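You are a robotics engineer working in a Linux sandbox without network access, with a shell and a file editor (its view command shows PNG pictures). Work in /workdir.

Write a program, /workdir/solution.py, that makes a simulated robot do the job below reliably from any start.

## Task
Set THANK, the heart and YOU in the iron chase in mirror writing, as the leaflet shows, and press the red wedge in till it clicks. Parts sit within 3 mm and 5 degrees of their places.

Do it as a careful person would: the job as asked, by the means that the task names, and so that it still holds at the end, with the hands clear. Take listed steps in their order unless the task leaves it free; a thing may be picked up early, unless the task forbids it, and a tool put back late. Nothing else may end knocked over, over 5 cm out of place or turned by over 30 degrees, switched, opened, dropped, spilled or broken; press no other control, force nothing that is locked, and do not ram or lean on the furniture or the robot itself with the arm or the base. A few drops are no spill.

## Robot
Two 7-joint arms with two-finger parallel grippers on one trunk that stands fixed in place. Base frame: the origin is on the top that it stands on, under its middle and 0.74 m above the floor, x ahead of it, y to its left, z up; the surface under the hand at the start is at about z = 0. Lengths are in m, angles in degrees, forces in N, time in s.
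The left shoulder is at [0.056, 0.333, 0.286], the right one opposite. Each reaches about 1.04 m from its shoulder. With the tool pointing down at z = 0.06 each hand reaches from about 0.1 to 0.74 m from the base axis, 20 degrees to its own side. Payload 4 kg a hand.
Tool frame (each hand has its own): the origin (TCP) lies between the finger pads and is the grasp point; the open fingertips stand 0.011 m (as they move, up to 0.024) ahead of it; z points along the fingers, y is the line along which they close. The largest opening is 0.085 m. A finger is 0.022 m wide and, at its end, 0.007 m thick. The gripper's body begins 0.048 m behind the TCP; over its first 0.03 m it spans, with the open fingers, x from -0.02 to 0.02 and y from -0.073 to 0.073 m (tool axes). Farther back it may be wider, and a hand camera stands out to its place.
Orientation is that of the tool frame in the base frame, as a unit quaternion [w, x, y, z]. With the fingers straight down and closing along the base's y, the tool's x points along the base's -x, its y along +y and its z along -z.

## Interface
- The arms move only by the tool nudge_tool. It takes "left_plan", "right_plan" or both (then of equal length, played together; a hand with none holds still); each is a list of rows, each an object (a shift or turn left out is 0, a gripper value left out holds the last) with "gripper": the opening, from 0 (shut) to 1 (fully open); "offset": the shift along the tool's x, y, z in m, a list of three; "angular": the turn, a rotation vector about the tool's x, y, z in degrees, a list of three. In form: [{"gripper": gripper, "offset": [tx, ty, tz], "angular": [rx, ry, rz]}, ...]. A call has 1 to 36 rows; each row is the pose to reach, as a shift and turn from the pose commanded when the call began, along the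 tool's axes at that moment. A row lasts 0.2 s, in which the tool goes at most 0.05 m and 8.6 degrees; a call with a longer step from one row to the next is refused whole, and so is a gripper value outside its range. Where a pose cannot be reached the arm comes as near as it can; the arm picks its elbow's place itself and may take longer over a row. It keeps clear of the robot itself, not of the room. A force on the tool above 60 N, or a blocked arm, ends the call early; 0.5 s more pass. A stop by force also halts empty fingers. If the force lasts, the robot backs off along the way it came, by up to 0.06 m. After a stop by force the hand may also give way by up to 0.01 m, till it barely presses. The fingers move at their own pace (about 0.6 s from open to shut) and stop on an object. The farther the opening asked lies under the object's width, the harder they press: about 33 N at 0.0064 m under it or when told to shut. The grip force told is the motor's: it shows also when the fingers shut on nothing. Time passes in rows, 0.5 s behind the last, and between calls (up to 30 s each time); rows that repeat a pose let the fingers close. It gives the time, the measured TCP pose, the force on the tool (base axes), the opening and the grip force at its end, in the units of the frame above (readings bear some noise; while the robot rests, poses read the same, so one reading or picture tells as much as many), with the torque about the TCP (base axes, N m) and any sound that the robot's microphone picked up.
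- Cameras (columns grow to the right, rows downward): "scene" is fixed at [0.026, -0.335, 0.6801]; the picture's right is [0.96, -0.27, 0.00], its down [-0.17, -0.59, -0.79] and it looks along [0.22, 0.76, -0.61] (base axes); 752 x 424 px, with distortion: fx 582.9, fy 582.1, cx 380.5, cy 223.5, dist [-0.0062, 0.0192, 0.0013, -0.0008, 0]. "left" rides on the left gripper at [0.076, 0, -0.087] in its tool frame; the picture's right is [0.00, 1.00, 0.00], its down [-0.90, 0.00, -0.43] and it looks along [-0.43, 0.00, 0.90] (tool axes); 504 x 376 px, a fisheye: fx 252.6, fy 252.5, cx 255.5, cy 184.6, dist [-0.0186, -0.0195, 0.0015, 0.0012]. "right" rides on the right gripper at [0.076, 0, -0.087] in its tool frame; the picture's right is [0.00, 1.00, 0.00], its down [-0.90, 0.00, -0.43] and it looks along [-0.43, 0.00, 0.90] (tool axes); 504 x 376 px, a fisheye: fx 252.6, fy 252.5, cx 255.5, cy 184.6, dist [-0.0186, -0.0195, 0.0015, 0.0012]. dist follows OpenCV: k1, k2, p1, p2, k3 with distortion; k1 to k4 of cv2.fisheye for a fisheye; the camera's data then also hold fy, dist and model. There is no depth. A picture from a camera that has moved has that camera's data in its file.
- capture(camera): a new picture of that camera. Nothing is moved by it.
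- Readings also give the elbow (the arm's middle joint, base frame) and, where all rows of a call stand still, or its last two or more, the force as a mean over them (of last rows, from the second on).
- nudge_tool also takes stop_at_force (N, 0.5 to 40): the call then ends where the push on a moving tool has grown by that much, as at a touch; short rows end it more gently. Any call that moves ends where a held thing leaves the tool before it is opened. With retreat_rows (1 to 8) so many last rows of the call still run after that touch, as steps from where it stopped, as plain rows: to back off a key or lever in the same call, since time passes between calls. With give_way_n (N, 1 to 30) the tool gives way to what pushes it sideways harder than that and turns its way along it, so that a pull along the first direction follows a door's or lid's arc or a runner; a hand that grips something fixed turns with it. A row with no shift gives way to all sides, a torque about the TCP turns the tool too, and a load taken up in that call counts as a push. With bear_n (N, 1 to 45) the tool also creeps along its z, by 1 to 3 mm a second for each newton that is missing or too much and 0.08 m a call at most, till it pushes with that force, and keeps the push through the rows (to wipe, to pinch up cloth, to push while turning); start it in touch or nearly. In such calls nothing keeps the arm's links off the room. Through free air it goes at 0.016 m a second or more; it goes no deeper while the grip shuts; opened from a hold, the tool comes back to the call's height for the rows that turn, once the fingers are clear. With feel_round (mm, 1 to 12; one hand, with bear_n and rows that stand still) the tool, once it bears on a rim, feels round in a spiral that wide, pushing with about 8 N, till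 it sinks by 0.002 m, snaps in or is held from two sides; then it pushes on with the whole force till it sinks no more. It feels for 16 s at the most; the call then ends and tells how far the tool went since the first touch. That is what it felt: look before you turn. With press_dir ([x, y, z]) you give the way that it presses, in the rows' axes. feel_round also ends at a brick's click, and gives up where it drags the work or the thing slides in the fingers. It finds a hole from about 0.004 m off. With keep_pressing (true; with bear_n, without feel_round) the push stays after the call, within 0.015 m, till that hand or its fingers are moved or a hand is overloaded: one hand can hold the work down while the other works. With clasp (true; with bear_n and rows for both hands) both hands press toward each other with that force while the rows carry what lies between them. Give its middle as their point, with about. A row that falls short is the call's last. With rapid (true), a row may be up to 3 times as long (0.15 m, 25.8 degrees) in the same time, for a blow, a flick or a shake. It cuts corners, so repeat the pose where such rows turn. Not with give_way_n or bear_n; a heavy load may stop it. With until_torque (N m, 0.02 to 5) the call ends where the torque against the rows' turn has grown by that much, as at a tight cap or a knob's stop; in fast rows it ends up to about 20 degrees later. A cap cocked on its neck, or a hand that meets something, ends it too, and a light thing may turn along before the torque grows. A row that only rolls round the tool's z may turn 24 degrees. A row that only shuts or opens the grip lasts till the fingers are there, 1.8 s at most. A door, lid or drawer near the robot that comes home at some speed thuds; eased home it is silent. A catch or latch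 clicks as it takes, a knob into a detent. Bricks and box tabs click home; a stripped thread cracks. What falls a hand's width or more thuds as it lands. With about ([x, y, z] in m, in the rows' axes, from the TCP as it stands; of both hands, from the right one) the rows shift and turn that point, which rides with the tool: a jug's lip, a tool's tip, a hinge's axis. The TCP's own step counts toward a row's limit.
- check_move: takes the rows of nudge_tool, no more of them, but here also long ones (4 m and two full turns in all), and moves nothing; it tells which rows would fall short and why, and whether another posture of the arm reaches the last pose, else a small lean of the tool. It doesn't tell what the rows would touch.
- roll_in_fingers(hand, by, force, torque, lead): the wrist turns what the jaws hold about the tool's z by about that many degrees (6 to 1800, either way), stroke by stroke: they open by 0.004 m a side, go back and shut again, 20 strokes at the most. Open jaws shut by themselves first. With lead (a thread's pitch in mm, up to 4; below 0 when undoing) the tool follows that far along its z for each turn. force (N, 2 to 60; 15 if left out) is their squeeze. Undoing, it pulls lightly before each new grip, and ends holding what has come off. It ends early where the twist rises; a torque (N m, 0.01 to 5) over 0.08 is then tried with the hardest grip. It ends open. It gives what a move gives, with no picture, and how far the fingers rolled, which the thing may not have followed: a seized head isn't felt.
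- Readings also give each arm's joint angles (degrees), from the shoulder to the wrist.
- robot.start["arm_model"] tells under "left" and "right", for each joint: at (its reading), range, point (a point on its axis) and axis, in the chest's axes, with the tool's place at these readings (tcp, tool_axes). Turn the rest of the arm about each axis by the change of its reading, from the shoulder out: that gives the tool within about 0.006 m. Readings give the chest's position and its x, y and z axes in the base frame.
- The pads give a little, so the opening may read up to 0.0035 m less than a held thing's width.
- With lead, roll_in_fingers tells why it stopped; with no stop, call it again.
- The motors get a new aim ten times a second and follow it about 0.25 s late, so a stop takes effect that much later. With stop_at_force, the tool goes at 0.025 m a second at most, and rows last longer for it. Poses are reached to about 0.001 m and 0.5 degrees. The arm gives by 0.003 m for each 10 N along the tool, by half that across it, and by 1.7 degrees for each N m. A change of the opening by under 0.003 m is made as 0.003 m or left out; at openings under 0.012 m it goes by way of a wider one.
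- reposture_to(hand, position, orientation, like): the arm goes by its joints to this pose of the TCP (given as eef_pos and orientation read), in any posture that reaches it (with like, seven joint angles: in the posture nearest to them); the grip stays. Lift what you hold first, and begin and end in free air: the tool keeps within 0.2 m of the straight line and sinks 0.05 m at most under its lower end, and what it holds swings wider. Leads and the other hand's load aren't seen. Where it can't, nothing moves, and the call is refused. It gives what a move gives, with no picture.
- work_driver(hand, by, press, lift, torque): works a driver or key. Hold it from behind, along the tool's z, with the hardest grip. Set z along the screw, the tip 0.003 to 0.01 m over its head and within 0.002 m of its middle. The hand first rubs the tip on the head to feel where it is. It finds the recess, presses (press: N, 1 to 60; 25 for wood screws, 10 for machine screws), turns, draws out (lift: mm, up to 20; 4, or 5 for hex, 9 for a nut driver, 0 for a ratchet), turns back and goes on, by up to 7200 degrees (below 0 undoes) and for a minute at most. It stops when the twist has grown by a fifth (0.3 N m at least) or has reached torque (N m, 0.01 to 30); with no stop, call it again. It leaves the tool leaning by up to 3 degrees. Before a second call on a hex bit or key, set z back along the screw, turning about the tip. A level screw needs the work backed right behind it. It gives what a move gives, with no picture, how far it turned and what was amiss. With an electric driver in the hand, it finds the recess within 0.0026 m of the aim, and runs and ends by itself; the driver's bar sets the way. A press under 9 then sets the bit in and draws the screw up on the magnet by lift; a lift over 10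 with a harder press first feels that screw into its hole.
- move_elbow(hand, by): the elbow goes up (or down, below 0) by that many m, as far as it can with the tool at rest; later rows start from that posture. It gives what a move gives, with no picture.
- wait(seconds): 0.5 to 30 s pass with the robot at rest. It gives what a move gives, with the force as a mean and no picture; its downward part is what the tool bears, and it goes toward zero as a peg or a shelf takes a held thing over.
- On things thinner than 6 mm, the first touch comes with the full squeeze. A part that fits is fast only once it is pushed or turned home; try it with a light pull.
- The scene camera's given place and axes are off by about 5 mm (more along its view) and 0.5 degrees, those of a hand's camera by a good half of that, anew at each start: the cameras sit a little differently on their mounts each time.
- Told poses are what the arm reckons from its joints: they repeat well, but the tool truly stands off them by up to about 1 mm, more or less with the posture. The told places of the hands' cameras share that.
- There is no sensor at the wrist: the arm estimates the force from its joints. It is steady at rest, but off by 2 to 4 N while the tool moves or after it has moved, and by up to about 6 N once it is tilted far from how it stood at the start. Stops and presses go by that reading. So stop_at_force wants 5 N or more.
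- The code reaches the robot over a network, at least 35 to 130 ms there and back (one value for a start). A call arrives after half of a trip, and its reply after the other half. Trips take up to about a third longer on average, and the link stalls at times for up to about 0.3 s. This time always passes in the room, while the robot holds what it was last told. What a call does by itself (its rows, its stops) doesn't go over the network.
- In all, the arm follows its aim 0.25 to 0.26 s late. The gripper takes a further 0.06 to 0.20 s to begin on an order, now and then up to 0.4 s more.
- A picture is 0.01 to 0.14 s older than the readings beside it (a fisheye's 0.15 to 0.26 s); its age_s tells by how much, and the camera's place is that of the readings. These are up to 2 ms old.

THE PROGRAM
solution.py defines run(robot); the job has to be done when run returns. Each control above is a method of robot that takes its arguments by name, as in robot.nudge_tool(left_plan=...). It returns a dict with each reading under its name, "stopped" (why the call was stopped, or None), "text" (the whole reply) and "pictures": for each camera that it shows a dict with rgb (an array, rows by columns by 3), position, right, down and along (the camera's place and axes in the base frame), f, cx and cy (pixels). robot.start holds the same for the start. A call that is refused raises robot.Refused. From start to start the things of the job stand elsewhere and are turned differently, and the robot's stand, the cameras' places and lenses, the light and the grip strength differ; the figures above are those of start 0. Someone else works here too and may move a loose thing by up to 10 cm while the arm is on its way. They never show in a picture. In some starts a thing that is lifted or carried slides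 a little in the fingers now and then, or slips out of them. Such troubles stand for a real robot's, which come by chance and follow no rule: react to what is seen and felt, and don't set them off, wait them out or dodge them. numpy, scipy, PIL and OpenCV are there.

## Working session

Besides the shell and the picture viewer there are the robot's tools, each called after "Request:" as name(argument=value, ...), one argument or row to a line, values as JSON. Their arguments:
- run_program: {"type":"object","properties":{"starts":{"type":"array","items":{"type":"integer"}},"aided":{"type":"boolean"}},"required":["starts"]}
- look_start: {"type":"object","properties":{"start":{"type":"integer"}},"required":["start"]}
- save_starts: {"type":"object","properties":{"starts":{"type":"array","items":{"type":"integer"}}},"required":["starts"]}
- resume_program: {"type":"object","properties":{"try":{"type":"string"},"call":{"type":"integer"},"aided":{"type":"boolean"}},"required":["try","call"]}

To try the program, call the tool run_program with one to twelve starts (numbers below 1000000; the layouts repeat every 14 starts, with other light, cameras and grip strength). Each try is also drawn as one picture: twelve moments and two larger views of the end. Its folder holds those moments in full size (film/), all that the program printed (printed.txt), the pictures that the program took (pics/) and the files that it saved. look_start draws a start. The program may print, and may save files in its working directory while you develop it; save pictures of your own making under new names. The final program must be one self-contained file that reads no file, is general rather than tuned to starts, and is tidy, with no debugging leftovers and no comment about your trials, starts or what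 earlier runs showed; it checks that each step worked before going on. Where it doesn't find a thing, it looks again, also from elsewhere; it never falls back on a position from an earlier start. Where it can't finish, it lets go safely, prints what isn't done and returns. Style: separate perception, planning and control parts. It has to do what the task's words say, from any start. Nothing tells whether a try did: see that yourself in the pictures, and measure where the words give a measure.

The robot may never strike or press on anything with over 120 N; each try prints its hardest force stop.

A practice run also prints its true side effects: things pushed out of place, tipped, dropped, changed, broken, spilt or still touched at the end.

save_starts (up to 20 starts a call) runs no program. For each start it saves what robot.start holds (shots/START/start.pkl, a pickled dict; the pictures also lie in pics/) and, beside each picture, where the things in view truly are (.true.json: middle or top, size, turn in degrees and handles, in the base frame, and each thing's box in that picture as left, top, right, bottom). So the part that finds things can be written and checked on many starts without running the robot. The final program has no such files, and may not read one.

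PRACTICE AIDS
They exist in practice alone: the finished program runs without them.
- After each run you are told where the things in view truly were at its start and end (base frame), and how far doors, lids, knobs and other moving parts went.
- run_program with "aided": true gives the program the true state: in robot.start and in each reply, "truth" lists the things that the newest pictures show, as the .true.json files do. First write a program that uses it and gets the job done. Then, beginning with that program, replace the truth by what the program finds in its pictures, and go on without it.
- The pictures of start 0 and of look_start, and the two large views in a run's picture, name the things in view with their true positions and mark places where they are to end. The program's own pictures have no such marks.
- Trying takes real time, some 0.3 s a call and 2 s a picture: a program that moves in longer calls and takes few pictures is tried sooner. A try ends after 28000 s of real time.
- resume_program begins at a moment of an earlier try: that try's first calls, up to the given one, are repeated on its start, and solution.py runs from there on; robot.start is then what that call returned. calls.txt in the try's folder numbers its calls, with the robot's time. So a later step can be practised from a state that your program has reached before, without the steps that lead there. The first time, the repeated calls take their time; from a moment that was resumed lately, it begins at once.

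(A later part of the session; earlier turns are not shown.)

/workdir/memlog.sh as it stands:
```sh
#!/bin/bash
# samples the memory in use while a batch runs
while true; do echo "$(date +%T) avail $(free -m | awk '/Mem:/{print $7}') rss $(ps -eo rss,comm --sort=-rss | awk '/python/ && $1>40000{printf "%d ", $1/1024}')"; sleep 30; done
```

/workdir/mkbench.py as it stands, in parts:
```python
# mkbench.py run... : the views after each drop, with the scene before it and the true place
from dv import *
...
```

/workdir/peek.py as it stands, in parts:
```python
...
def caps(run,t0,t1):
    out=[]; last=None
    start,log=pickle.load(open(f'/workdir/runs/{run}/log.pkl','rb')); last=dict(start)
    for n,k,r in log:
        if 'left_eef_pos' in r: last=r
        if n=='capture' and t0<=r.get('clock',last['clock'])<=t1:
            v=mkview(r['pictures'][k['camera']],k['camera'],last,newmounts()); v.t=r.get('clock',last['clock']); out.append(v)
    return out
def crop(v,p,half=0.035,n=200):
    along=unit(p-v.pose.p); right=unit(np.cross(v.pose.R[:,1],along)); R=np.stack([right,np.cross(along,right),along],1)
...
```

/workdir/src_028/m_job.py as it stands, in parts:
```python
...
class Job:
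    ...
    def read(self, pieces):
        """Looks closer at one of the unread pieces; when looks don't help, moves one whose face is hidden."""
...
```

```bash
cd /workdir; cat src/h_grasp.py; cat src/k_arm.py
```

```text
# ======================================================================================================
# Planning: where to look, how to grasp and where to put a piece down on its way
# ======================================================================================================

CARRY_HEIGHT = 54 * MM  # of a carried piece's underside
FINGER_ROOM = 12 * MM  # the jaws open by this much more than a piece is wide
SETTING_DEPTH = 8 * MM  # how far down a piece the fingers reach to set it; the rim lies just under that
MOST_TILT = 56 * DEG
LEAST_GAP = 0.5 * MM
TIGHT_SHIFTS = np.array(list(itertools.product(np.arange(-3, 4) * 4.5, (4, 0, -3, -5, -7, -9, -11)))) * MM


def obstacles(scene, piece=None):
    """All that the hand has to keep clear of, but for this piece. Well beyond the board's ends it stays high."""
    pieces = [other.fit.box.grown(0 if scene.is_set(other) else 2 * MM if other.read else 3.5 * MM)
              for other in scene.others(piece)]
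    beyond = [span((s * 440, s * 900), (-300, 300), (0, 120)).moved(scene.board) for s in (-1, 1)]
    beyond = [box for box in beyond if piece is None or box.distance(piece.fit.pose.p) > 50 * MM]
    anywhere = Box(scene.board, (*(BOARD_HALF + 40 * MM), 44 * MM))
    work = chase_boxes(scene.chase) + pieces if scene.surveyed else [anywhere]
    return [TABLE, board_box(scene.board), leaflet_box(scene.leaflet).grown(6 * MM), *ROBOT_BOXES, *beyond, *work]


def survey_stations(board, number):
    """Points that cover the board from right to left, and directions to see them from, which change by number."""
    return [(board.to_world((0.3 - 0.075 * i, (-0.1, 0.06)[(i + number) % 2], 0.02)),
             direction_of(board.yaw + (180, 80, 250, 150)[(i + number // 2) % 4] * DEG, (15, 15, 30)[i % 3] * DEG))
            for i in range(9)]


def next_look(piece):
    """A direction, not tried yet, from which a piece might be read; the wedge's way up shows at its ends."""
    for fit in piece.guesses:
        x, y, normal = fit.pose.R.T
        if not fit.shape.face.size:
            ways = [UP + y, UP - y]
        elif normal[2] > 0.7:
            ways = [normal + 0.45 * aside for aside in (x, -x, y, -y)]
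        else:
            ways = [UP + normal]
        for way in ways:
            if way[2] > 0.5 and all(angle_between(way, tried) > 25 * DEG for tried in piece.looks):
                return unit(way)
    return None


@dataclass(eq=False)
class Grasp:
    tool: Pose  # in the piece's frame
    width: float
    cost: float
    sets: bool  # whether the piece can be set in the chase with it

    def shifted(self, aside, forward, extra_cost):
        return Grasp(self.tool.shifted(self.tool.R @ (aside, 0, forward)), self.width, self.cost + extra_cost, False)


def grasp_of(shape, closing, approach, tip, cost, sets=False):
    width = round(2 * np.abs(closing) @ shape.half, 4)
    R = np.stack([np.cross(closing, approach), closing, approach], axis=1)
    return Grasp(Pose(tip - approach * tip_advance(width), R), width, cost, sets)


def grasps_round(shape, axes, degrees_apart):
    """Grasps that close along one of the three axes, from all round it, with the fingertips at the piece's middle."""
    for axis, sign, angle in itertools.product(range(3), (-1, 1), np.arange(0, 360, degrees_apart) * DEG):
        approach, on_face = turn(axes[axis] * angle) @ axes[axis - 1], axis == 2 and shape.face.size > 0
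        yield grasp_of(shape, sign * axes[axis], approach, shape.middle * (axis != 2), 0.4 * on_face)


@lru_cache(maxsize=None)
def grasps_of(shape):
    """The usual grasps of a shape, with those that leave room for the rim and the neighbour in the chase."""
    grasps = [grasp.shifted(0, forward, cost) for grasp in grasps_round(shape, np.eye(3), 15)
              for forward, cost in ((4 * MM, 0), (0, 0.08), (-3.5 * MM, 0.25))]
    shoulder = shape.half[2] + 2 * shape.middle[2]
    for sign, tilt, neighbour in itertools.product((-1, 1), np.arange(-18, 25, 6) * DEG, (-1, 1)):
        slope = np.array([math.cos(tilt), 0, -math.sin(tilt)]) * PAD_HALF_WIDTH
        x = shape.half[0] - 1.2 * MM - slope[0] - max(0, SETTING_DEPTH * math.tan(tilt))
        tip = np.array([neighbour * x, 0, shoulder - SETTING_DEPTH + abs(slope[2])])
        approach = -np.array([neighbour * math.sin(tilt), 0, math.cos(tilt)])
        cost = 0.1 + abs(tilt) * (0.6 if tilt > 0 else 1.5)
        grasps.append(grasp_of(shape, np.array([0, sign, 0]), approach, tip, cost, sets=True))
    return grasps


def off_centre(grasp, shape, extra_cost):
    """The grasp shifted sideways and back in many ways. The less of the piece is left between the pads, the more
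    that costs."""
    x, _, z = grasp.tool.to_local(shape.core).T
    for aside, forward in TIGHT_SHIFTS:
        share = np.mean((np.abs(x - aside) < PAD_HALF_WIDTH) & (z < tip_advance(grasp.width) + forward))
        if share:
            yield grasp.shifted(aside, forward, extra_cost - 0.25 * math.log(share) + 10 * abs(aside))


def tight_grasps(scene, piece):
    """For a piece in a tight spot, the best of more finely spaced grasps. Some of them close a little askew, and
    some take it by a corner only."""
    shape, place, things = piece.fit.shape, [piece.fit.pose], obstacles(scene, piece)
    if not piece.misses and grasp_costs(grasps_of(shape), place, things, piece.failures).min() < 0.6:
        return []
    up = piece.fit.pose.R[2]
    groups = [list(off_centre(grasp, shape, cost)) for skew, cost in ((0, 0.25), (-14 * DEG, 1), (14 * DEG, 1))
              for grasp in grasps_round(shape, turn(up * skew), 5) if -up @ grasp.tool.R[:, 2] > math.cos(MOST_TILT)]
    grasps = list(itertools.chain(*groups))
    costs = dict(zip(grasps, grasp_costs(grasps, place, things, piece.failures)[0].min(axis=1)))
    return sorted((min(group, key=costs.get) for group in groups), key=costs.get)[:40]


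def grasping_parts(width):
    """The open hand with a margin round its far parts, and the shut pads."""
    hand = hand_boxes(width + FINGER_ROOM)
    return hand[:6] + [box.grown(3 * MM) for box in hand[6:]] + gripper_boxes(width)[:2]


def laden_parts(opening, load):
    """The hand and its load, if it has one, as boxes along the tool's axes."""
    return hand_boxes(opening) + ([Box(Pose(load.pose.p), np.abs(load.pose.R) @ load.shape.half)] if load else [])


def grasp_costs(grasps, places, things, failures):
    """What each grasp costs each arm at each of some places close together; infinite where it can't be made."""
    (p, R), (offset, turned) = stacked(places), stacked([grasp.tool for grasp in grasps])
    things = [box for box in things if box.distance(p[0]) < 0.21 or box.corners()[:, 2].max() > 60 * MM]
    things.append(TRUNK_LEDGE.moved(Pose(-UP * CARRY_HEIGHT)))  # the hand must not come up under it
    p, R = p[:, None] + np.einsum("pij,gj->pgi", R, offset), R[:, None] @ turned
    tilt, widths = np.arccos(np.clip(-R[..., 2, 2], -1, 1)), np.array([grasp.width for grasp in grasps])
    costs = np.full((*tilt.shape, len(SIDES)), np.inf)
    for width in np.unique(widths):
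        which = (tilt < MOST_TILT) & (widths == width)
        gap = clearance(p[which], R[which], grasping_parts(width), things)
        cost = np.where(gap > LEAST_GAP, 0.5 * ramp(-gap, -5 * MM, 0), np.inf) + 0.4 * ramp(tilt[which], 0.2, 1)
        costs[which] = cost[:, None] + np.stack([np.maximum(strain(side, p[which], R[which]), strain(
            side, p[which] + UP * 45 * MM, R[which])) for side in SIDES], axis=1)
    for tool in failures:
        costs[(np.linalg.norm(p - tool.p, axis=-1) < 8 * MM) & (np.linalg.norm(R - tool.R, axis=(-2, -1)) < 0.25)] += 1
    return costs + np.array([grasp.cost for grasp in grasps])[:, None]


def free_spots(scene, piece):
    """A few points on the mat, well apart, with the most room round them."""
    points = ground_grid(scene.board.shifted(UP * BOARD_TOP), BOARD_HALF - 30 * MM, 15 * MM).reshape(-1, 3)
    low = [other.fit.box for other in scene.others(piece)] + chase_boxes(scene.chase)
    tall = ROBOT_BOXES + [leaflet_box(scene.leaflet)]
    room = np.min([box.distance(points) for box in low] + [0.6 * box.distance(points) for box in tall], axis=0)
    away = np.linalg.norm(points - piece.fit.pose.p, axis=1)
    room = np.where(room > 30 * MM, np.minimum(room, 65 * MM) - 0.01 * away, 0)
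    spots = []
    while len(spots) < 7 and room.max() > 0:
        spots.append(points[room.argmax()])
        room[np.linalg.norm(points - spots[-1], axis=1) < 85 * MM] = 0
    return spots


@dataclass
class Step:
    side: str
    grasp: Grasp
    place: Fit


class Routes:
    """The ways of getting a piece into its slot: at once, or by putting it down and taking it anew on the way."""

    def __init__(self, scene, piece, more_grasps, may_turn_over=True):
        self.scene, self.piece, self.may_turn_over = scene, piece, may_turn_over
        self.shape, self.grasps = piece.fit.shape, grasps_of(piece.fit.shape) + more_grasps

    def costs(self, poses, things):
        return grasp_costs(self.grasps, poses, things, self.piece.failures)

    @cached_property
    def slots(self):
        """The piece's poses in its slot, and the costs of setting it so."""
        poses = Fit(self.shape, self.scene.slot(self.shape.name if self.shape.name in LINE else LINE[0])).twins()
        slot = Box(poses[0], self.shape.half)
        things = [box for box in obstacles(self.scene, self.piece) if slot.distance(box.pose.p) > 60 * MM
                  or box.half.max() > 20 * MM]
        neighbour = Box(slot.pose * Pose((slot.half[0] + 10 * MM, 0, 0)), (10 * MM, *slot.half[1:]))
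        costs = self.costs(poses, things + [neighbour])
        costs[:, [not grasp.sets for grasp in self.grasps]] = np.inf
        return [Fit(self.shape, pose, level=CHASE_FLOOR) for pose in poses], costs

    @cached_property
    def stages(self):
        """Poses on free spots, and the costs of putting the piece there and of all the moves that are then left."""
        turns = [about_z(yaw * DEG) @ R for R in CUBE_TURNS for yaw in (0, 30, 60)]
        things, poses, costs = obstacles(self.scene, self.piece), [], [self.slots[1][:0]]
        for spot in free_spots(self.scene, self.piece):
            poses += [laid_flat(self.shape, Pose(spot, R), BOARD_TOP) for R in turns]
            costs.append(self.costs(poses[-len(turns):], things))
        costs, left = np.concatenate(costs), np.full(len(poses), 20.0)
        for _ in range(4):
            onward = np.concatenate([self.slots[1], costs + left[:, None, None]]).min(axis=0)
            left = np.minimum(left, 1 + (costs + onward).min(axis=(1, 2)))
        left += [0.5 * np.linalg.norm(pose.p - self.piece.fit.pose.p) for pose in poses]
        return [Fit(self.shape, pose, level=BOARD_TOP) for pose in poses], costs + left[:, None, None]

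    def cheapest_first(self, places, costs):
        for index in np.argsort(costs, axis=None)[:np.isfinite(costs).sum()]:
            place, *rest = np.unravel_index(index, costs.shape)
            if self.may_turn_over or places[place].pose.R[2] @ self.piece.fit.pose.R[2] > 0.7:
                yield places[place], *rest

    def steps(self, may_set):
        """The next steps that there are, those into the slot first."""
        picking = self.costs([self.piece.fit.pose], obstacles(self.scene, self.piece))[0]
        for kind in ("slots", "stages")[0 if may_set else 1:]:
            places, costs = getattr(self, kind)
            for place, grasp, side in self.cheapest_first(places, costs + picking):
                yield Step(SIDES[side], self.grasps[grasp], place)

    def stages_for(self, step):
        """Free places at which the piece can be put down, once it is held as that step has it."""
        places, costs = self.stages
        for place, in self.cheapest_first(places, costs[:, self.grasps.index(step.grasp), SIDES.index(step.side)]):
            yield place


def in_the_way(scene, piece):
    """The pieces that lie in the piece's slot or where the fingers have to be to set it."""
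    slot, earlier = Box(scene.slot(piece.name), piece.fit.shape.half), LINE[:LINE.index(piece.name)]
    return [other for other in scene.others(piece) if not (other.name in earlier and scene.is_set(other))
            and slot.distance(other.fit.pose.to_world(other.fit.shape.skin)).min() < 16 * MM]


def crowding(scene, piece):
    """The loose pieces that may keep the fingers from a piece, the nearest first."""
    gaps = {other: np.linalg.norm(other.fit.pose.p - piece.fit.pose.p) for other in scene.others(piece)}
    return sorted((other for other in gaps if gaps[other] < 55 * MM and not scene.is_set(other)), key=gaps.get)


def raised(tool, box):
    """The tool pose straight above this one at which a piece held as this box is carried."""
    return tool.shifted(UP * max(CARRY_HEIGHT - box.corners()[:, 2].min(), 35 * MM))


def backed_off(tool):
    """The tool pose from which open fingers slide down over a piece without moving across it."""
    way = unit(UP - tool.R[:, 1] * tool.R[2, 1])
    return tool.shifted(way * 45 * MM)


def pressing_poses(scene, wedge):
    """Arms and tool poses whose shut fingertips stand on the middle of the wedge, the easiest first.
    The tool leans only so that both fingers bear alike."""
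    top, options = scene.slot(wedge.name) * Pose((-MM, 0, wedge.fit.shape.half[2])), []
    for tilt, roll in itertools.product(np.arange(-24, 25, 3) * DEG, np.arange(0, 360, 30) * DEG):
        R = top.R @ about_z(roll) @ turn((0, tilt, 0)) @ TOOL_DOWN
        corners = CORNERS * (PAD_HALF_WIDTH, 7 * MM, 0) @ R.T + tip_advance(0) * R[:, 2]
        tool = Pose(top.p - corners[corners[:, 2] < corners[:, 2].min() + 0.1 * MM].mean(axis=0), R)
        if clearance(*stacked([tool]), hand_boxes(0), obstacles(scene, wedge))[0] > 2 * MM:
            options += [(float(strain(side, tool.p, tool.R)) + abs(tilt), side, tool) for side in SIDES]
    return [(side, tool) for cost, side, tool in sorted(options, key=lambda option: option[0]) if cost < np.inf]


# ======================================================================================================
# Control: one arm
# ======================================================================================================


class Arm:
    """Moves one hand and takes its pictures. Rows count from the commanded pose, so that is kept as aim."""

    def __init__(self, robot, side):
        self.robot, self.side, self.reply = robot, side, robot.start
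        self.bias = np.zeros(9)  # see View
        self.aim, self.opening = self.pose, self.width
        self.load = None  # the fit of what the fingers hold, in the tool frame
        self.entry_aside = 0.0  # how far off the channel's measured middle its pieces have gone in
        self.heard = ""

    def reading(self, name):
        return self.reply[f"{self.side}_{name}"]

    @property
    def pose(self):
        w, x, y, z = self.reading("orientation")
        return Pose(self.reading("eef_pos"), Rotation.from_quat((x, y, z, w)).as_matrix()).shifted(self.bias[6:])

    @property
    def width(self):
        return self.reading("gripper_width")

    @property
    def force(self):
        return np.array(self.reading("ft_force"))

    @property
    def parts(self):
        return laden_parts(self.width, self.load)

    def rows(self, poses):
        rows, spin = [], np.zeros(3)
        for pose in poses:
            short = turn_vector(self.aim.R.T @ pose.R)
            spin = min(short, short - 2 * math.pi * unit(short), key=lambda way: np.linalg.norm(way - spin))
            rows.append({"offset": self.aim.to_local(pose.p).tolist(), "angular": (spin / DEG).tolist(),
                         "gripper": float(np.clip(self.opening / FULL_OPENING, 0, 1))})
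        return rows

    def follow(self, waypoints, step=ROW_SHIFT, rest=0, **options):
        """Goes through the waypoints in straight lines, then rests for some rows. Tells whether it arrived."""
        poses = [self.aim]
        for end in waypoints:
            start = poses[-1]
            shift, spin = end.p - start.p, turn_vector(start.R.T @ end.R)
            count = max(1, math.ceil(np.linalg.norm(shift) / step), math.ceil(np.linalg.norm(spin) / ROW_TURN))
            poses += [Pose(start.p + shift * t, start.R @ turn(spin * t)) for t in np.arange(1, count + 1) / count]
        poses = poses[1:] + poses[-1:] * rest
        while poses:
            count = next((i for i, pose in enumerate(poses) if i == 36 or pose.angle_to(self.aim) > 170 * DEG),
                         len(poses))
            part, poses = poses[:count], poses[count:]
            self.reply = self.robot.nudge_tool(**{f"{self.side}_plan": self.rows(part)}, **options)
            self.heard += str(self.reply.get("heard", ""))
            if self.reply["stopped"] or "out of reach" in self.reply["text"]:
                note("stopped", self, part[-1])  # dev
                self.aim = self.pose
                return False
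            self.aim = part[-1]
        return True

    def settle_at(self, pose):
        """From rest close by, goes to the pose as measured rather than as commanded."""
        self.aim = self.pose
        return self.follow([pose], rest=1)

    def feel_to(self, pose, force=7):
        """Goes straight to the pose unless it touches something first. Tells how far short of it that leaves it."""
        self.follow([pose], step=5 * MM, stop_at_force=force)
        return np.linalg.norm(self.pose.p - pose.p)

    def can_follow(self, *legs):
        """Asks the robot whether it would get along these lists of poses without meeting a limit or itself."""
        poses = [leg[i] for leg in legs
                 for i in np.unique(np.linspace(len(leg) - 1, 0, 36 // len(legs)).round().astype(int))]
        reply = self.robot.check_move(**{f"{self.side}_plan": self.rows(poses)})
        note("check", reply)  # dev
        return "every row is in reach" in reply["text"]

    def set_opening(self, opening):
        if abs(opening - self.opening) > MM:
            self.opening = opening
            self.follow([self.aim])

    def view_of(self, picture):
        return View(picture, self.bias, [box.moved(self.pose) for box in gripper_boxes(self.width)],
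                    [self.load.box.grown(2 * MM).moved(self.pose)] if self.load else [])

    def look(self):
        return self.view_of(self.robot.capture(camera=self.side)["pictures"][self.side])
```

```bash
cd /workdir; kill $(pgrep -f memlog.sh) 2>/dev/null; cat src/d_fixture.py; cat src/g_reach.py
```

```text
# ======================================================================================================
# Perception: board, chase and the cameras' true places
# ======================================================================================================

BIAS_SPREAD = np.r_[np.array([1, 1, 2]) * MM, np.full(3, 0.12 * DEG), np.full(3, 0.25 * MM)]


def find_board(views):
    """The board as the large green rectangle on the table, with its y away from the robot; None if not all seen."""
    step = 4 * MM
    points = ground_grid(Pose((0.35, 0, BOARD_TOP)), (0.45, 0.9), step)
    green = cv2.morphologyEx(np.uint8(best_of(views, "green", points) > 0.5), cv2.MORPH_OPEN, np.ones((3, 3)))
    count, labels, stats, _ = cv2.connectedComponentsWithStats(green)
    if count < 2:
        return None
    mat = points[labels == 1 + stats[1:, cv2.CC_STAT_AREA].argmax()]
    centre, size, degrees = cv2.minAreaRect(np.float32(mat[:, :2]))
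    if np.abs(np.sort(size)[::-1] - 2 * MAT_HALF).max() > 35 * MM:
        return None
    yaw = (degrees + 90 * (size[1] > size[0])) * DEG
    return Pose.flat(*centre, yaw if math.sin(yaw) < 0 else yaw + math.pi)


def find_chase(views, board):
    """The chase as the bar that hides the mat, turned by its red marks; None if there is no such bar."""
    step = 3 * MM
    points = ground_grid(board.shifted(UP * (CHASE_RIM + BOARD_TOP) / 2), MAT_HALF, step)
    covered = np.float32(np.nan_to_num(1 - 2 * best_of(views, "green", points)))
    best = (0.55, None)
    for yaw in np.arange(0, 180, 2) * DEG:
        gap = Box(Pose.flat(0, 0, yaw), (*CHASE_HALF, 1)).distance(ground_grid(Pose(), (0.135, 0.135), step))
        bar, ring = gap < 0, (gap > 0) & (gap < 12 * MM)
        score = cv2.filter2D(covered, -1, np.float32(bar / bar.sum() - ring / ring.sum()) / 2,
                             borderType=cv2.BORDER_CONSTANT)
        if score.max() > best[0]:
            best = (score.max(), Pose.flat(*points.reshape(-1, 3)[score.argmax()][:2], board.yaw + yaw))
    if best[1] is None:
        return None
    ways = [best[1], best[1] * Pose.flat(0, 0, math.pi)]
    marks = [np.nansum(best_of(views, "red", ground_grid(way * Pose((-0.098, 0, 0.02)), (0.012, 0.024), step)))
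             for way in ways]
    return ways[np.argmax(marks)] if max(marks) > 2 * min(marks) + 3 else None


def find_leaflet(views, board):
    """The middle of the foot of the pale page that leans back behind the board, with x the way it leans."""
    up, across = np.linspace(0.01, 0.2, 20), np.linspace(-1, 1, 21) * (PAGE_WIDTH / 2 - 5 * MM)
    rim = np.array([(0, s * PAGE_WIDTH / 2, z) for s in (-1, 1) for z in up] + [(0, y, 3 * MM) for y in across])
    outward = np.array([(0, s, 0) for s in (-1, 1) for _ in up] + [(0, 0, -1)] * len(across))

    def contrast(foot, band):
        page = page_frame(foot)
        inner, outer = (page.to_world(rim + k * band * outward) for k in (-1, 1))
        steps = np.concatenate([np.log((view.values(view.brightness, inner) + 10)
                                       / (view.values(view.brightness, outer) + 10)) for view in views])
        return np.nansum(np.clip(steps, -0.5, 0.5))

    behind = board * Pose.flat(0, BOARD_HALF[1], math.pi / 2)
    foot = max((behind * Pose.flat(x, y, 0) for x in np.arange(0, 0.1, 0.015) for y in np.arange(-0.24, 0.25, 0.02)),
               key=lambda foot: contrast(foot, 15 * MM))
    for band in (12 * MM, 8 * MM, 5 * MM, 3 * MM, 3 * MM):
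        foot = max((foot * Pose.flat(*np.multiply(move, band * np.array([0.6, 0.6, 3])))
                    for move in itertools.product((0, -1, 1), repeat=3)), key=lambda foot: contrast(foot, band))
    return foot


def line_samples(across_x, across_y, half, z, step):
    """Points with in-plane normals on lines of constant x and of constant y that span +-half."""
    points, normals = [], []
    for axis, places in enumerate((across_x, across_y)):
        reach = half[1 - axis] - 3 * MM
        for place in places:
            for t in np.linspace(-reach, reach, max(4, int(2 * reach / step))):
                points.append((place, t, z) if axis == 0 else (t, place, z))
                normals.append(np.eye(3)[axis] * (-1 if place < 0 else 1))
    return np.array(points), np.array(normals)


def rectangle_samples(half, z, step):
    return line_samples((-half[0], half[0]), (-half[1], half[1]), half, z, step)


MAT_EDGE = rectangle_samples(MAT_HALF, BOARD_TOP, 8 * MM)
MAT_LINES = line_samples(np.arange(-11, 12) * MAT_GRID, np.arange(-4, 5) * MAT_GRID, MAT_HALF, BOARD_TOP, 11 * MM)
CHASE_OUTER = rectangle_samples(CHASE_HALF, CHASE_RIM, 4 * MM)
CHASE_INNER = rectangle_samples(CHANNEL_HALF, CHASE_RIM, 4 * MM)


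@dataclass
class Edges:
    """Model points of the board or the chase, and where in a view their edges were found."""
    view: View
    points: np.ndarray
    pixels: np.ndarray
    normals: np.ndarray
    sought: int

    def errors(self, body_pose):
        return ((self.view.project(body_pose.to_world(self.points)) - self.pixels) * self.normals).sum(axis=1)


def find_edges(view, pose, samples, kind, reach, wanted):
    """Searches across each sample for a bright line ("ridge"), a step up along its normal ("rise") or any "step"."""
    points, normals = samples
    world, outward = pose.to_world(points), normals @ pose.R.T
    pixels = view.project(world)
    keep = view.shows(world) & (np.linalg.norm(world - view.pose.p, axis=1) < 0.42)
    keep &= wanted(world, outward)
    if not keep.any():
        return Edges(view, points[keep], pixels[keep], pixels[keep], 0)
    points, world, outward, pixels = points[keep], world[keep], outward[keep], pixels[keep]
    along = unit(view.project(world + MM * np.cross(UP, outward)) - pixels)
    across = along[:, ::-1] * (-1, 1)
    across *= np.sign(((view.project(world + MM * outward) - pixels) * across).sum(axis=1))[:, None]
    offsets = np.arange(-reach - 2, reach + 2.1, 0.5)
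    line = pixels[:, None] + offsets[:, None] * across[:, None]
    profile = sum(view.sample(view.brightness, line + k * along[:, None]) for k in range(-3, 4)) / 7
    if kind == "ridge":
        sides = np.stack([profile[:, :-8], profile[:, 8:]])
        response, least = profile[:, 4:-4] - sides.mean(axis=0), 1.5 + 0.6 * np.ptp(sides, axis=0)
    else:
        response = profile[:, 6:-2] - profile[:, 2:-6]
        response, least = np.abs(response) if kind == "step" else response, np.full(response.shape, 7)
    rows, best = np.arange(len(points)), response.argmax(axis=1)
    peak = np.clip(best, 1, response.shape[1] - 2)
    before, top, after = (response[rows, peak + k] for k in (-1, 0, 1))
    good = (peak == best) & (top > least[rows, peak])
    shift = offsets[4:-4][peak] + 0.25 * (before - after) / (before - 2 * top + after - 1e-6)
    return Edges(view, points[good], (pixels + shift[:, None] * across)[good], across[good], len(good))


def board_edges(view, board, reach):
    def on_mat(world, outward, offsets):
        return np.all([view.sample(view.green, view.project(world + k * MM * outward)) > 0.6 for k in offsets], axis=0)

    found = [find_edges(view, board, MAT_EDGE, "rise", reach,
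                        lambda world, outward: on_mat(world, outward, (-4 - reach,)))]
    if reach < 6:
        found.append(find_edges(view, board, MAT_LINES, "ridge", reach,
                                lambda world, outward: on_mat(world, outward, (-3, 3))))
    return found


def chase_edges(view, chase, reach, in_front=()):
    eye = view.pose.p

    def in_sight(world, outward):
        return ~hidden(eye, world, [box.grown(2.5 * MM) for box in in_front])

    def clear_of_foot(world, outward):
        """An outer edge is left out where the foot of its wall shows right beside it."""
        gap = np.linalg.norm(view.project(world - UP * (CHASE_RIM - BOARD_TOP)) - view.project(world), axis=1)
        facing = ((eye - world) * outward).sum(axis=1)
        wide = gap * facing / np.linalg.norm((eye - world)[:, :2], axis=1) > 2 * reach
        return in_sight(world, outward) & ((facing < 0) | wide)

    return [find_edges(view, chase, CHASE_OUTER, "step", reach, clear_of_foot),
            find_edges(view, chase, CHASE_INNER, "rise", reach, in_sight)]


def solve(errors, x, start, spread, scale):
    """Least squares that shrugs off errors well beyond scale and is drawn towards start by 1 per spread."""
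    for _ in range(4):
        now = errors(x)
        slope = np.stack([(errors(x + 1e-3 * step) - now) * 1e3 for step in np.diag(spread)], axis=1)
        weighted = slope.T / (1 + (now / scale) ** 2)
        x = x - spread * np.linalg.solve(weighted @ slope + np.eye(len(x)), weighted @ now + (x - start) / spread)
    return x


def calibrate(views, board, biases):
    """The board, fitted together with the biases of the cameras that took the views; these are set in place."""
    start = np.r_[board.p[:2], board.yaw, np.zeros(np.size(biases))]
    spread = np.r_[0.02, 0.02, 0.1, np.tile(BIAS_SPREAD, len(biases))]
    x = np.r_[start[:3], np.ravel(biases)]

    def errors(x):
        for bias, value in zip(biases, np.split(x[3:], len(biases))):
            bias[:] = value
        return np.concatenate([e.errors(Pose.flat(*x[:3])) for e in edges])

    for reach in (14, 10, 7, 4, 2.5, 2):
        edges = [e for view in views for e in board_edges(view, Pose.flat(*x[:3]), reach)]
        x = solve(errors, x, start, spread, reach / 5)
        misses = np.abs(errors(x))
    return Pose.flat(*x[:3]) if len(misses) > 400 and np.median(misses) < 0.6 else None


def fit_chase(views, chase, in_front, reaches, spread):
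    """The chase fitted to the edges of its rim, and the share of the visible rim that was found there."""
    start = x = np.r_[chase.p[:2], chase.yaw]

    def errors(x):
        return np.concatenate([e.errors(Pose.flat(*x)) for e in edges])

    for reach in reaches:
        edges = [e for view in views for e in chase_edges(view, Pose.flat(*x), reach, in_front)]
        x = solve(errors, x, start, np.array([spread, spread, 10 * spread]), reach / 5)
    return Pose.flat(*x), (np.abs(errors(x)) < 1.7).sum() / max(20, sum(e.sought for e in edges))


# ======================================================================================================
# Planning: what an arm can reach, and by which way
# ======================================================================================================

SHOULDERS = {"left": np.array([0.06, 0.33, 0.286]), "right": np.array([0.06, -0.33, 0.286])}
SIDES = tuple(SHOULDERS)
UPPER_ARM, FOREARM, WRIST_TO_TCP = 0.4208, 0.3143, 0.3095
WRIST_RANGE = (0.262, 0.718)
ROW_SHIFT, ROW_TURN = 45 * MM, 8 * DEG
RESTING = {"left": (65 * DEG, 0.36, 0.27, 0, 0, 0), "right": (5 * DEG, 0.33, 0.25, 0, 0, 0)}
DETOURS = ((0, 0), (0.03, 0), (0.07, 0), (0.12, 0), (0.05, 0.1), (0.1, 0.25), (0.2, 0.25))
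TOOL_DOWN = np.diag([1.0, -1.0, -1.0])  # fingers down, camera towards +x


def posture(side, p, R):
    """Wrist distance, elbow height and the three wrist angles of the elbow-up posture, for stacks of tool poses."""
    wrist = p - WRIST_TO_TCP * R[..., 2] - SHOULDERS[side]
    distance, radial = np.linalg.norm(wrist, axis=-1), unit(wrist * (1, 1, 0))
    lift = np.arcsin(wrist[..., 2] / distance) + np.arccos(
        np.clip((UPPER_ARM ** 2 + distance ** 2 - FOREARM ** 2) / (2 * UPPER_ARM * distance), -1, 1))
    elbow = UPPER_ARM * (np.cos(lift)[..., None] * radial + np.sin(lift)[..., None] * UP)
    forearm, sideways = unit(wrist - elbow), np.cross(radial, UP)
    m = np.stack([np.cross(sideways, forearm), sideways, forearm], axis=-2) @ R
    twist = np.arctan2(m[..., 1, 0] - m[..., 0, 1], m[..., 0, 0] + m[..., 1, 1])
    swing = np.arctan2(m[..., 1, 2], np.abs(m[..., 0, 2]) + 0.1) * np.sign(m[..., 0, 2])
    bend = np.arccos(np.clip(m[..., 2, 2], -1, 1)) * -np.sign(m[..., 0, 2])
    return distance, elbow[..., 2] + SHOULDERS[side][2], swing, bend, twist - swing


def strain(side, p, R):
    """How awkward tool poses are for an arm: about 0 when easy, infinite when out of reach."""
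    distance, _, swing, bend, roll = posture(side, p, R)
    off_other = np.linalg.norm((p - WRIST_TO_TCP * R[..., 2] - SHOULDERS[side] * (1, -1, 1))[..., :2], axis=-1)
    reached = ((distance > WRIST_RANGE[0]) & (distance < WRIST_RANGE[1]) & (np.abs(bend) < 110 * DEG)
               & (np.abs(roll) < 140 * DEG) & (np.abs(heading(side, p, R)[5]) < 140 * DEG) & (off_other > 0.1))
    cost = (ramp(np.abs(roll), 90 * DEG, 140 * DEG) + ramp(np.abs(swing), 30 * DEG, 90 * DEG)
            + ramp(-bend, -10 * DEG, 30 * DEG) + ramp(distance, 0.69, 0.73) + ramp(-distance, -0.29, -0.25)
            + 2 * ramp(-off_other, -0.17, -0.11))
    return np.where(reached, 0.3 * cost, np.inf)


def heading(side, p, R):
    """Coordinates in which straight lines are natural for the arm: the wrist's bearing and radius from the
    shoulder, the TCP's height, the tool's lean (outward, sideways) and its roll from 'camera outward'."""
    wrist = p - WRIST_TO_TCP * R[..., 2] - SHOULDERS[side]
    radial = unit(wrist * (1, 1, 0))
    m = np.stack([radial, np.cross(radial, UP), radial * 0 - UP], axis=-2) @ R
    return (np.arctan2(wrist[..., 1], wrist[..., 0]), np.hypot(wrist[..., 0], wrist[..., 1]), p[..., 2],
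            m[..., 0, 2], m[..., 1, 2], np.arctan2(m[..., 1, 0] - m[..., 0, 1], m[..., 0, 0] + m[..., 1, 1]))


def from_heading(side, bearing, radius, height, outward, sideways, roll):
    lean = np.array([-sideways, outward, 0])
    R = about_z(bearing) @ TOOL_DOWN @ turn(unit(lean) * math.asin(np.linalg.norm(lean))) @ about_z(roll)
    wrist = SHOULDERS[side] + radius * np.array([math.cos(bearing), math.sin(bearing), 0])
    return Pose((*(wrist + WRIST_TO_TCP * R[:, 2])[:2], height), R)


def stacked(poses):
    return np.array([pose.p for pose in poses]), np.array([pose.R for pose in poses])


def swing_between(side, start, end, rise=0.0, tuck=0.0):
    """Poses at most one row apart on the arm's natural way from start to end, arched by rise and drawn in by tuck."""
    a, b = (np.array(heading(side, pose.p, pose.R)) for pose in (start, end))

    def at(t):
        bearing, radius, height, *lean_and_roll = a + t * (b - a)
        arch = min(1, 4 * t, 4 - 4 * t)
        radius -= arch * np.clip(radius - WRIST_RANGE[0] - 20 * MM, 0, tuck)
        return from_heading(side, bearing, radius, height + arch * rise, *lean_and_roll)

    def way(count):
        return [at(t) for t in np.arange(count) / count] + [end]

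    rough = way(12)
    rows = max(max(np.linalg.norm(p.p - q.p) / ROW_SHIFT, p.angle_to(q) / ROW_TURN) for p, q in zip(rough, rough[1:]))
    return way(math.ceil(13 * rows + 0.01))[1:]


def clearance(p, R, parts, obstacles):
    """The least gap between boxes that lie along the tool's axes and the obstacles, for stacks of tool poses."""
    centres, halves = np.array([part.pose.p for part in parts]), np.array([part.half for part in parts])
    least, own = np.full(len(p), np.inf), np.broadcast_to(np.eye(3), R.shape)
    for obstacle in obstacles:
        other, offset = obstacle.pose.R.T @ R, (obstacle.pose.p - p)[:, None] @ R
        crossed = unit(np.cross(own[:, :, None], other[:, None])).reshape(-1, 9, 3)
        axes = np.concatenate([own, other, crossed], axis=1)
        spread = np.abs(axes @ other.transpose(0, 2, 1)) @ obstacle.half
        gaps = np.abs(axes @ offset.transpose(0, 2, 1) - axes @ centres.T) - np.abs(axes) @ halves.T
        least = np.minimum(least, (gaps - spread[..., None]).max(axis=1).min(axis=1))
    return least


def clear_ways(side, start, end, parts, obstacles):
    """Ways from start to end, shortest first, that come no nearer to anything than their ends do or than is safe."""
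    wanted = [min(12 * MM, clearance(*stacked([start, end]), parts, [box]).min() - 2 * MM) for box in obstacles]
    for rise, tuck in DETOURS:
        poses = swing_between(side, start, end, rise, tuck)
        p, R = stacked(poses)
        if all(clearance(p, R, parts, [box]).min() > gap for box, gap in zip(obstacles, wanted)):
            yield poses


def looking_at(point, bearing, slope, distance):
    """The tool pose whose camera sees point a little above the fingers, from that bearing and slope off vertical."""
    eye = point + distance * direction_of(bearing, slope)
    R = about_z(bearing) @ turn((0, slope - 15 * DEG, 0)) @ TOOL_DOWN
    return Pose(eye - R @ CAMERA_ON_TOOL, R)


def viewpoints(point, direction, distance, leeway, obstacles, sides):
    """Arms and tool poses that see a point from within leeway of that direction, the best first.
    The first of the sides is preferred."""
    options = []
    for bearing, slope in itertools.product(np.arange(0, 360, 15) * DEG, np.arange(0, 61, 15) * DEG):
        misfit = angle_between(direction_of(bearing, slope), direction)
        if misfit < leeway:
            aside = abs(wrap(bearing - math.atan2(direction[1], direction[0])))
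            options.append((2 * misfit + 0.6 * aside, looking_at(point, bearing, slope, distance)))
    p, R = stacked([pose for _, pose in options])
    blocked = np.where(clearance(p, R, hand_boxes(FULL_OPENING), obstacles) > 12 * MM, 0, np.inf)
    options = [(misfit + cost, side, pose) for rank, side in enumerate(sides)
               for (misfit, pose), cost in zip(options, blocked + strain(side, p, R) + 0.8 * rank)]
    return [(side, pose) for cost, side, pose in sorted(options, key=lambda option: option[0]) if cost < np.inf]
```

```bash
cd /workdir; ls -la runs/027_*/ | grep -E "log.pkl|:$"; ls bench; cat rec.py | head -40; cat ed.py; cat lint.py
```

```text
runs/027_start14/:
-rw-r--r--   1 agent agent 99571223 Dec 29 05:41 log.pkl
runs/027_start17/:
-rw-r--r--   1 agent agent 43925535 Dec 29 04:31 log.pkl
runs/027_start20/:
-rw-r--r--   1 agent agent 273480562 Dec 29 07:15 log.pkl
runs/027_start21/:
-rw-r--r--   1 agent agent 105543665 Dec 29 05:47 log.pkl
runs/027_start23/:
-rw-r--r--   1 agent agent 83407926 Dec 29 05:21 log.pkl
runs/027_start26/:
-rw-r--r--   1 agent agent 75279240 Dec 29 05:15 log.pkl
from dv import *
cv2.setNumThreads(1)
def show(patches,fit,label):
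    L=[]
    for p in patches[:3]:
        P=ground_grid(Pose(p.frame.p+p.frame.R[:,2]*p.distance,p.frame.R),(PATCH_REACH,)*2,PATCH_STEP/2)
        im=p.view.sample(p.view.rgb,p.view.project(P))[:,:,::-1].copy(); im=np.uint8(255*(im/255.)**0.7)
        o=lambda x:np.int32(((p.outline(x)/16+0.5)/OVERSAMPLING-0.5)*2*8)
        cv2.polylines(im,[cv2.convexHull(o(fit.pose.to_world(fit.shape.body)))],True,(255,255,0),1,cv2.LINE_AA,3)
        if fit.shape.face.size and fit.pose.to_local(p.frame.p)[2]>0: cv2.polylines(im,[o(fit.pose.to_world(fit.shape.face[2]))],True,(255,0,255),1,cv2.LINE_AA,3)
        e=p.errors(fit.shape,fit.pose).reshape(PATCH_SIZE,-1,4)[:,:,:3]; s=cv2.resize(np.uint8(np.clip(128+e[:,:,::-1]*200,0,255)),im.shape[:2])
        L.append(np.vstack([im,s]))
    while len(L)<3: L.append(L[0]*0)
    im=np.hstack(L); cv2.putText(im,label,(2,12),0,0.42,(0,255,255),1); return im
def same(a,b):
    if a.shape is not b.shape: return False
    ang=a.pose.angle_to(b.pose)
    if a.shape.name in SAME_TURNED_ROUND: ang=min(ang,a.pose.angle_to(b.pose*Pose.flat(0,0,math.pi)))
    return ang<40*DEG
if __name__=='__main__':
  for s in map(int,sys.argv[1:]):
    V,b,c,l=dataset(s); T=truth(s); t0=time.time(); ims=[]
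    SV=[v for v in V[3:] if v.tag[0]=='S']
    spots=piece_spots(SV,Surroundings(b,c,l)); P={k:np.array(t['centre']) for k,t in T.items() if k in SHAPES}
    boxes=[Box(Pose(q),[0.012]*3) for q in spots]; out=[]
    for i,q in enumerate(spots):
        sur=Surroundings(b,c,l,boxes[:i]+boxes[i+1:])
        patches=patches_of(V[3:],Box(Pose(q),[0.017]*3),sur)
        if not patches: out.append('nopatch'); continue
        fits=sorted(recognise(patches,q,sur),key=lambda f:f.doubt); f=fits[0]; boxes[i]=f.box
        k=min(P,key=lambda k:np.linalg.norm(P[k]-q)); t=T[k]
        w=sum(p.worth**2*p.visible for p in patches)
        rival=next(g for g in fits if not same(g,fits[0]))
        tilt=math.acos(np.clip(f.pose.R[2,2],-1,1))/DEG; dy=wrap(f.pose.yaw-t['yaw']*DEG)/DEG
        if k in SAME_TURNED_ROUND: dy=(dy+90)%180-90
        e=np.linalg.norm(f.pose.p-P[k])*1000
        bad=f.shape.name!=k or e>2.5 or abs(tilt-t['tilt'])>6 or (t['tilt']<45 and abs(dy)>5)
        lab=f"{k}>{f.shape.name} n{len(patches)} e{e:.1f} t{tilt:.0f}/{t['tilt']} y{dy:.0f} c{f.cost/w:.0f} m{missed_share(patches,f):.2f} r{rival.shape.name}{rival.doubt/fits[0].doubt:.2f}"
        out.append((k,bad,e,dy,f.cost/w,rival.doubt/fits[0].doubt,t['tilt']))
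        if bad or t['tilt'] or k=='wedge' or rival.doubt/fits[0].doubt<1.25: print(s,'BAD' if bad else 'low',lab)
def sub(f, a, b, n=1):
    f = '/workdir/src/' + f
    s = open(f).read()
    assert s.count(a) == n, (f, a, s.count(a))
    open(f, 'w').write(s.replace(a, b))
import ast,sys,builtins,re
src=open(sys.argv[1] if len(sys.argv)>1 else 'solution.py').read(); t=ast.parse(src)
stored={n.id for n in ast.walk(t) if isinstance(n,ast.Name) and isinstance(n.ctx,ast.Store)}
stored|={n.name for n in ast.walk(t) if isinstance(n,(ast.FunctionDef,ast.ClassDef))}|{n.arg for n in ast.walk(t) if isinstance(n,ast.arg)}
stored|={(a.asname or a.name).split('.')[0] for n in ast.walk(t) if isinstance(n,(ast.Import,ast.ImportFrom)) for a in n.names}|{n.name for n in ast.walk(t) if isinstance(n,ast.ExceptHandler)}
loaded={n.id for n in ast.walk(t) if isinstance(n,ast.Name) and isinstance(n.ctx,ast.Load)}
attrs={n.attr for n in ast.walk(t) if isinstance(n,ast.Attribute) and isinstance(n.ctx,ast.Load)}
sattrs={n.attr for n in ast.walk(t) if isinstance(n,ast.Attribute) and isinstance(n.ctx,ast.Store)}
print('undefined',loaded-stored-set(dir(builtins)))
print('unused',sorted((stored|sattrs)-loaded-attrs-{None,'_','__init__','__mul__'}))
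own={n.attr for n in ast.walk(t) if isinstance(n,ast.Attribute) and isinstance(n.value,(ast.Name,ast.Attribute)) and (getattr(n.value,'id',None) or n.value.attr) in('self','scene','hands','arm','piece','routes','job','step','place','view','fit')}
print('unknown attrs',own-stored-sattrs)
print('long',[i+1 for i,l in enumerate(src.splitlines()) if len(l)>120])
```

```bash
cd /workdir; export OMP_NUM_THREADS=1 OPENBLAS_NUM_THREADS=1; python3 - <<'EOF'
import re
s=open('mkbench.py').read()
s=s.replace("    cams={","    last=dict(start)\n    for n,k,r in log:\n        if n=='capture':\n            for key in last:\n                if key.startswith(('left_','right_','clock')): r.setdefault(key,last[key])\n        elif 'clock' in r: last=r\n    cams={")
open('mkbench.py','w').write(s)
EOF
time python3 mkbench.py 027_start14 027_start17 027_start20 027_start21 027_start23 027_start26; du -sh bench
```

```text
027_start14 T 5 [0.256, 0.211, 0.03] -151.0 26 T[256.0, 211.0, 30.0] up[0.0, 0.4, 0.9] y-152 LNone
027_start14 H 5 [0.256, 0.229, 0.031] -87.0 65 H[256.0, 229.0, 31.0] up[0.0, -0.9, 0.4] y93 LNone
027_start14 A 2 [0.26, 0.252, 0.031] -87.0 38 A[260.0, 252.0, 32.0] up[-0.0, 0.7, 0.8] y-87 LNone
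027_start14 N 5 [0.262, 0.28, 0.033] 114.0 33 N[262.0, 280.0, 33.0] up[-0.2, -0.5, 0.8] y112 LNone
027_start14 K 3 [0.253, 0.298, 0.032] -106.0 41 K[253.0, 299.0, 32.0] up[-0.0, -0.8, 0.7] y-106 LNone
027_start14 heart 4 [0.257, 0.325, 0.028] -103.0 90 heart[257.0, 325.0, 28.0] up[0.0, -1.0, 0.0] y-102 L14
027_start14 U 17 [0.204, 0.375, 0.023] -97.0 90 U[204.0, 375.0, 23.0] up[0.0, 1.0, 0.0] y-96 L9
027_start17 T 3 [0.204, 0.199, 0.023] -102.0 90 T[203.0, 199.0, 23.0] up[0.0, 1.0, 0.0] y-103 L9
027_start17 H 24 [0.257, 0.203, 0.049] -92.0 0 None
027_start20 H 5 [0.257, 0.243, 0.032] 55.0 85 H[258.0, 242.0, 31.0] up[-0.0, -0.6, -0.8] y-41 LNone
027_start20 A 6 [0.258, 0.248, 0.028] -99.0 90 A[259.0, 248.0, 28.0] up[0.0, 1.0, 0.0] y80 L14
027_start20 N 3 [0.261, 0.275, 0.031] -89.0 39 N[261.0, 274.0, 32.0] up[-0.0, -0.6, 0.8] y91 LNone
027_start20 K 4 [0.195, 0.315, 0.02] -2.0 90 K[195.0, 314.0, 20.0] up[-1.0, 0.0, 0.0] y0 L9
027_start20 Y 4 [0.206, 0.383, 0.02] 1.0 90 Y[207.0, 382.0, 20.0] up[-1.0, 0.0, 0.0] y0 L9
027_start20 U 314 [0.252, 0.382, 0.031] -92.0 36 U[253.0, 381.0, 31.0] up[0.0, -0.6, 0.8] y-92 LNone
027_start21 H 6 [0.255, 0.129, 0.028] -87.0 90 H[254.0, 129.0, 28.0] up[0.0, -1.0, 0.0] y92 L14
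027_start21 A 3 [0.173, 0.161, 0.021] -84.0 180 A[173.0, 161.0, 20.0] up[0.0, 0.0, -1.0] y95 L9
027_start21 N 4 [0.26, 0.181, 0.032] 100.0 44 N[260.0, 181.0, 31.0] up[0.0, 0.7, 0.7] y-80 LNone
027_start21 K 3 [0.253, 0.218, 0.031] 85.0 143 K[253.0, 217.0, 31.0] up[-0.0, -0.6, -0.8] y87 LNone
027_start21 Y 2 [0.259, 0.243, 0.032] -76.0 41 Y[259.0, 243.0, 32.0] up[0.0, 0.7, 0.7] y-76 LNone
027_start21 O 5 [0.253, 0.263, 0.031] 80.0 37 O[252.0, 263.0, 31.0] up[0.0, -0.7, 0.8] y-99 LNone
027_start21 U 6 [0.181, 0.249, 0.019] -2.0 90 None
027_start21 wedge 4 [0.189, 0.322, 0.019] 18.0 0 wedge[189.0, 322.0, 19.0] up[0.0, 0.0, 1.0] y-161 L9
027_start23 T 2 [0.297, 0.191, 0.021] -92.0 0 T[297.0, 191.0, 20.0] up[0.0, 0.0, 1.0] y-92 L9
027_start23 H 11 [0.254, 0.223, 0.031] -90.0 29 H[254.0, 222.0, 31.0] up[-0.0, 0.5, 0.9] y91 LNone
027_start23 N 3 [0.261, 0.269, 0.032] -90.0 41 N[261.0, 269.0, 31.0] up[0.0, 0.7, 0.7] y-91 LNone
027_start23 K 7 [0.255, 0.294, 0.028] -92.0 90 K[255.0, 294.0, 28.0] up[0.0, -1.0, 0.0] y-91 L14
027_start23 Y 2 [0.261, 0.338, 0.031] -91.0 39 Y[261.0, 338.0, 32.0] up[-0.0, 0.7, 0.8] y-91 LNone
027_start23 O 5 [0.183, 0.366, 0.023] 69.0 90 O[183.0, 365.0, 23.0] up[0.0, -1.0, 0.0] y-111 L9
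027_start23 wedge 3 [0.205, 0.39, 0.023] -55.0 90 wedge[205.0, 390.0, 23.0] up[0.0, 1.0, 0.0] y-57 L9
027_start26 T 2 [0.251, 0.231, 0.026] -180.0 180 T[252.0, 232.0, 26.0] up[0.0, 0.0, -1.0] y1 L14
027_start26 A 2 [0.26, 0.249, 0.031] -94.0 36 A[261.0, 249.0, 32.0] up[0.0, 0.6, 0.8] y-96 LNone
027_start26 K 4 [0.258, 0.308, 0.03] -173.0 90 K[258.0, 309.0, 31.0] up[-0.9, -0.5, -0.1] y-4 LNone
027_start26 O 4 [0.129, 0.363, 0.012] -93.0 0 O[130.0, 363.0, 12.0] up[0.0, 0.0, 1.0] y88 L0
103M	bench
real	0m2.726s
user	0m1.601s
sys	0m0.874s
```

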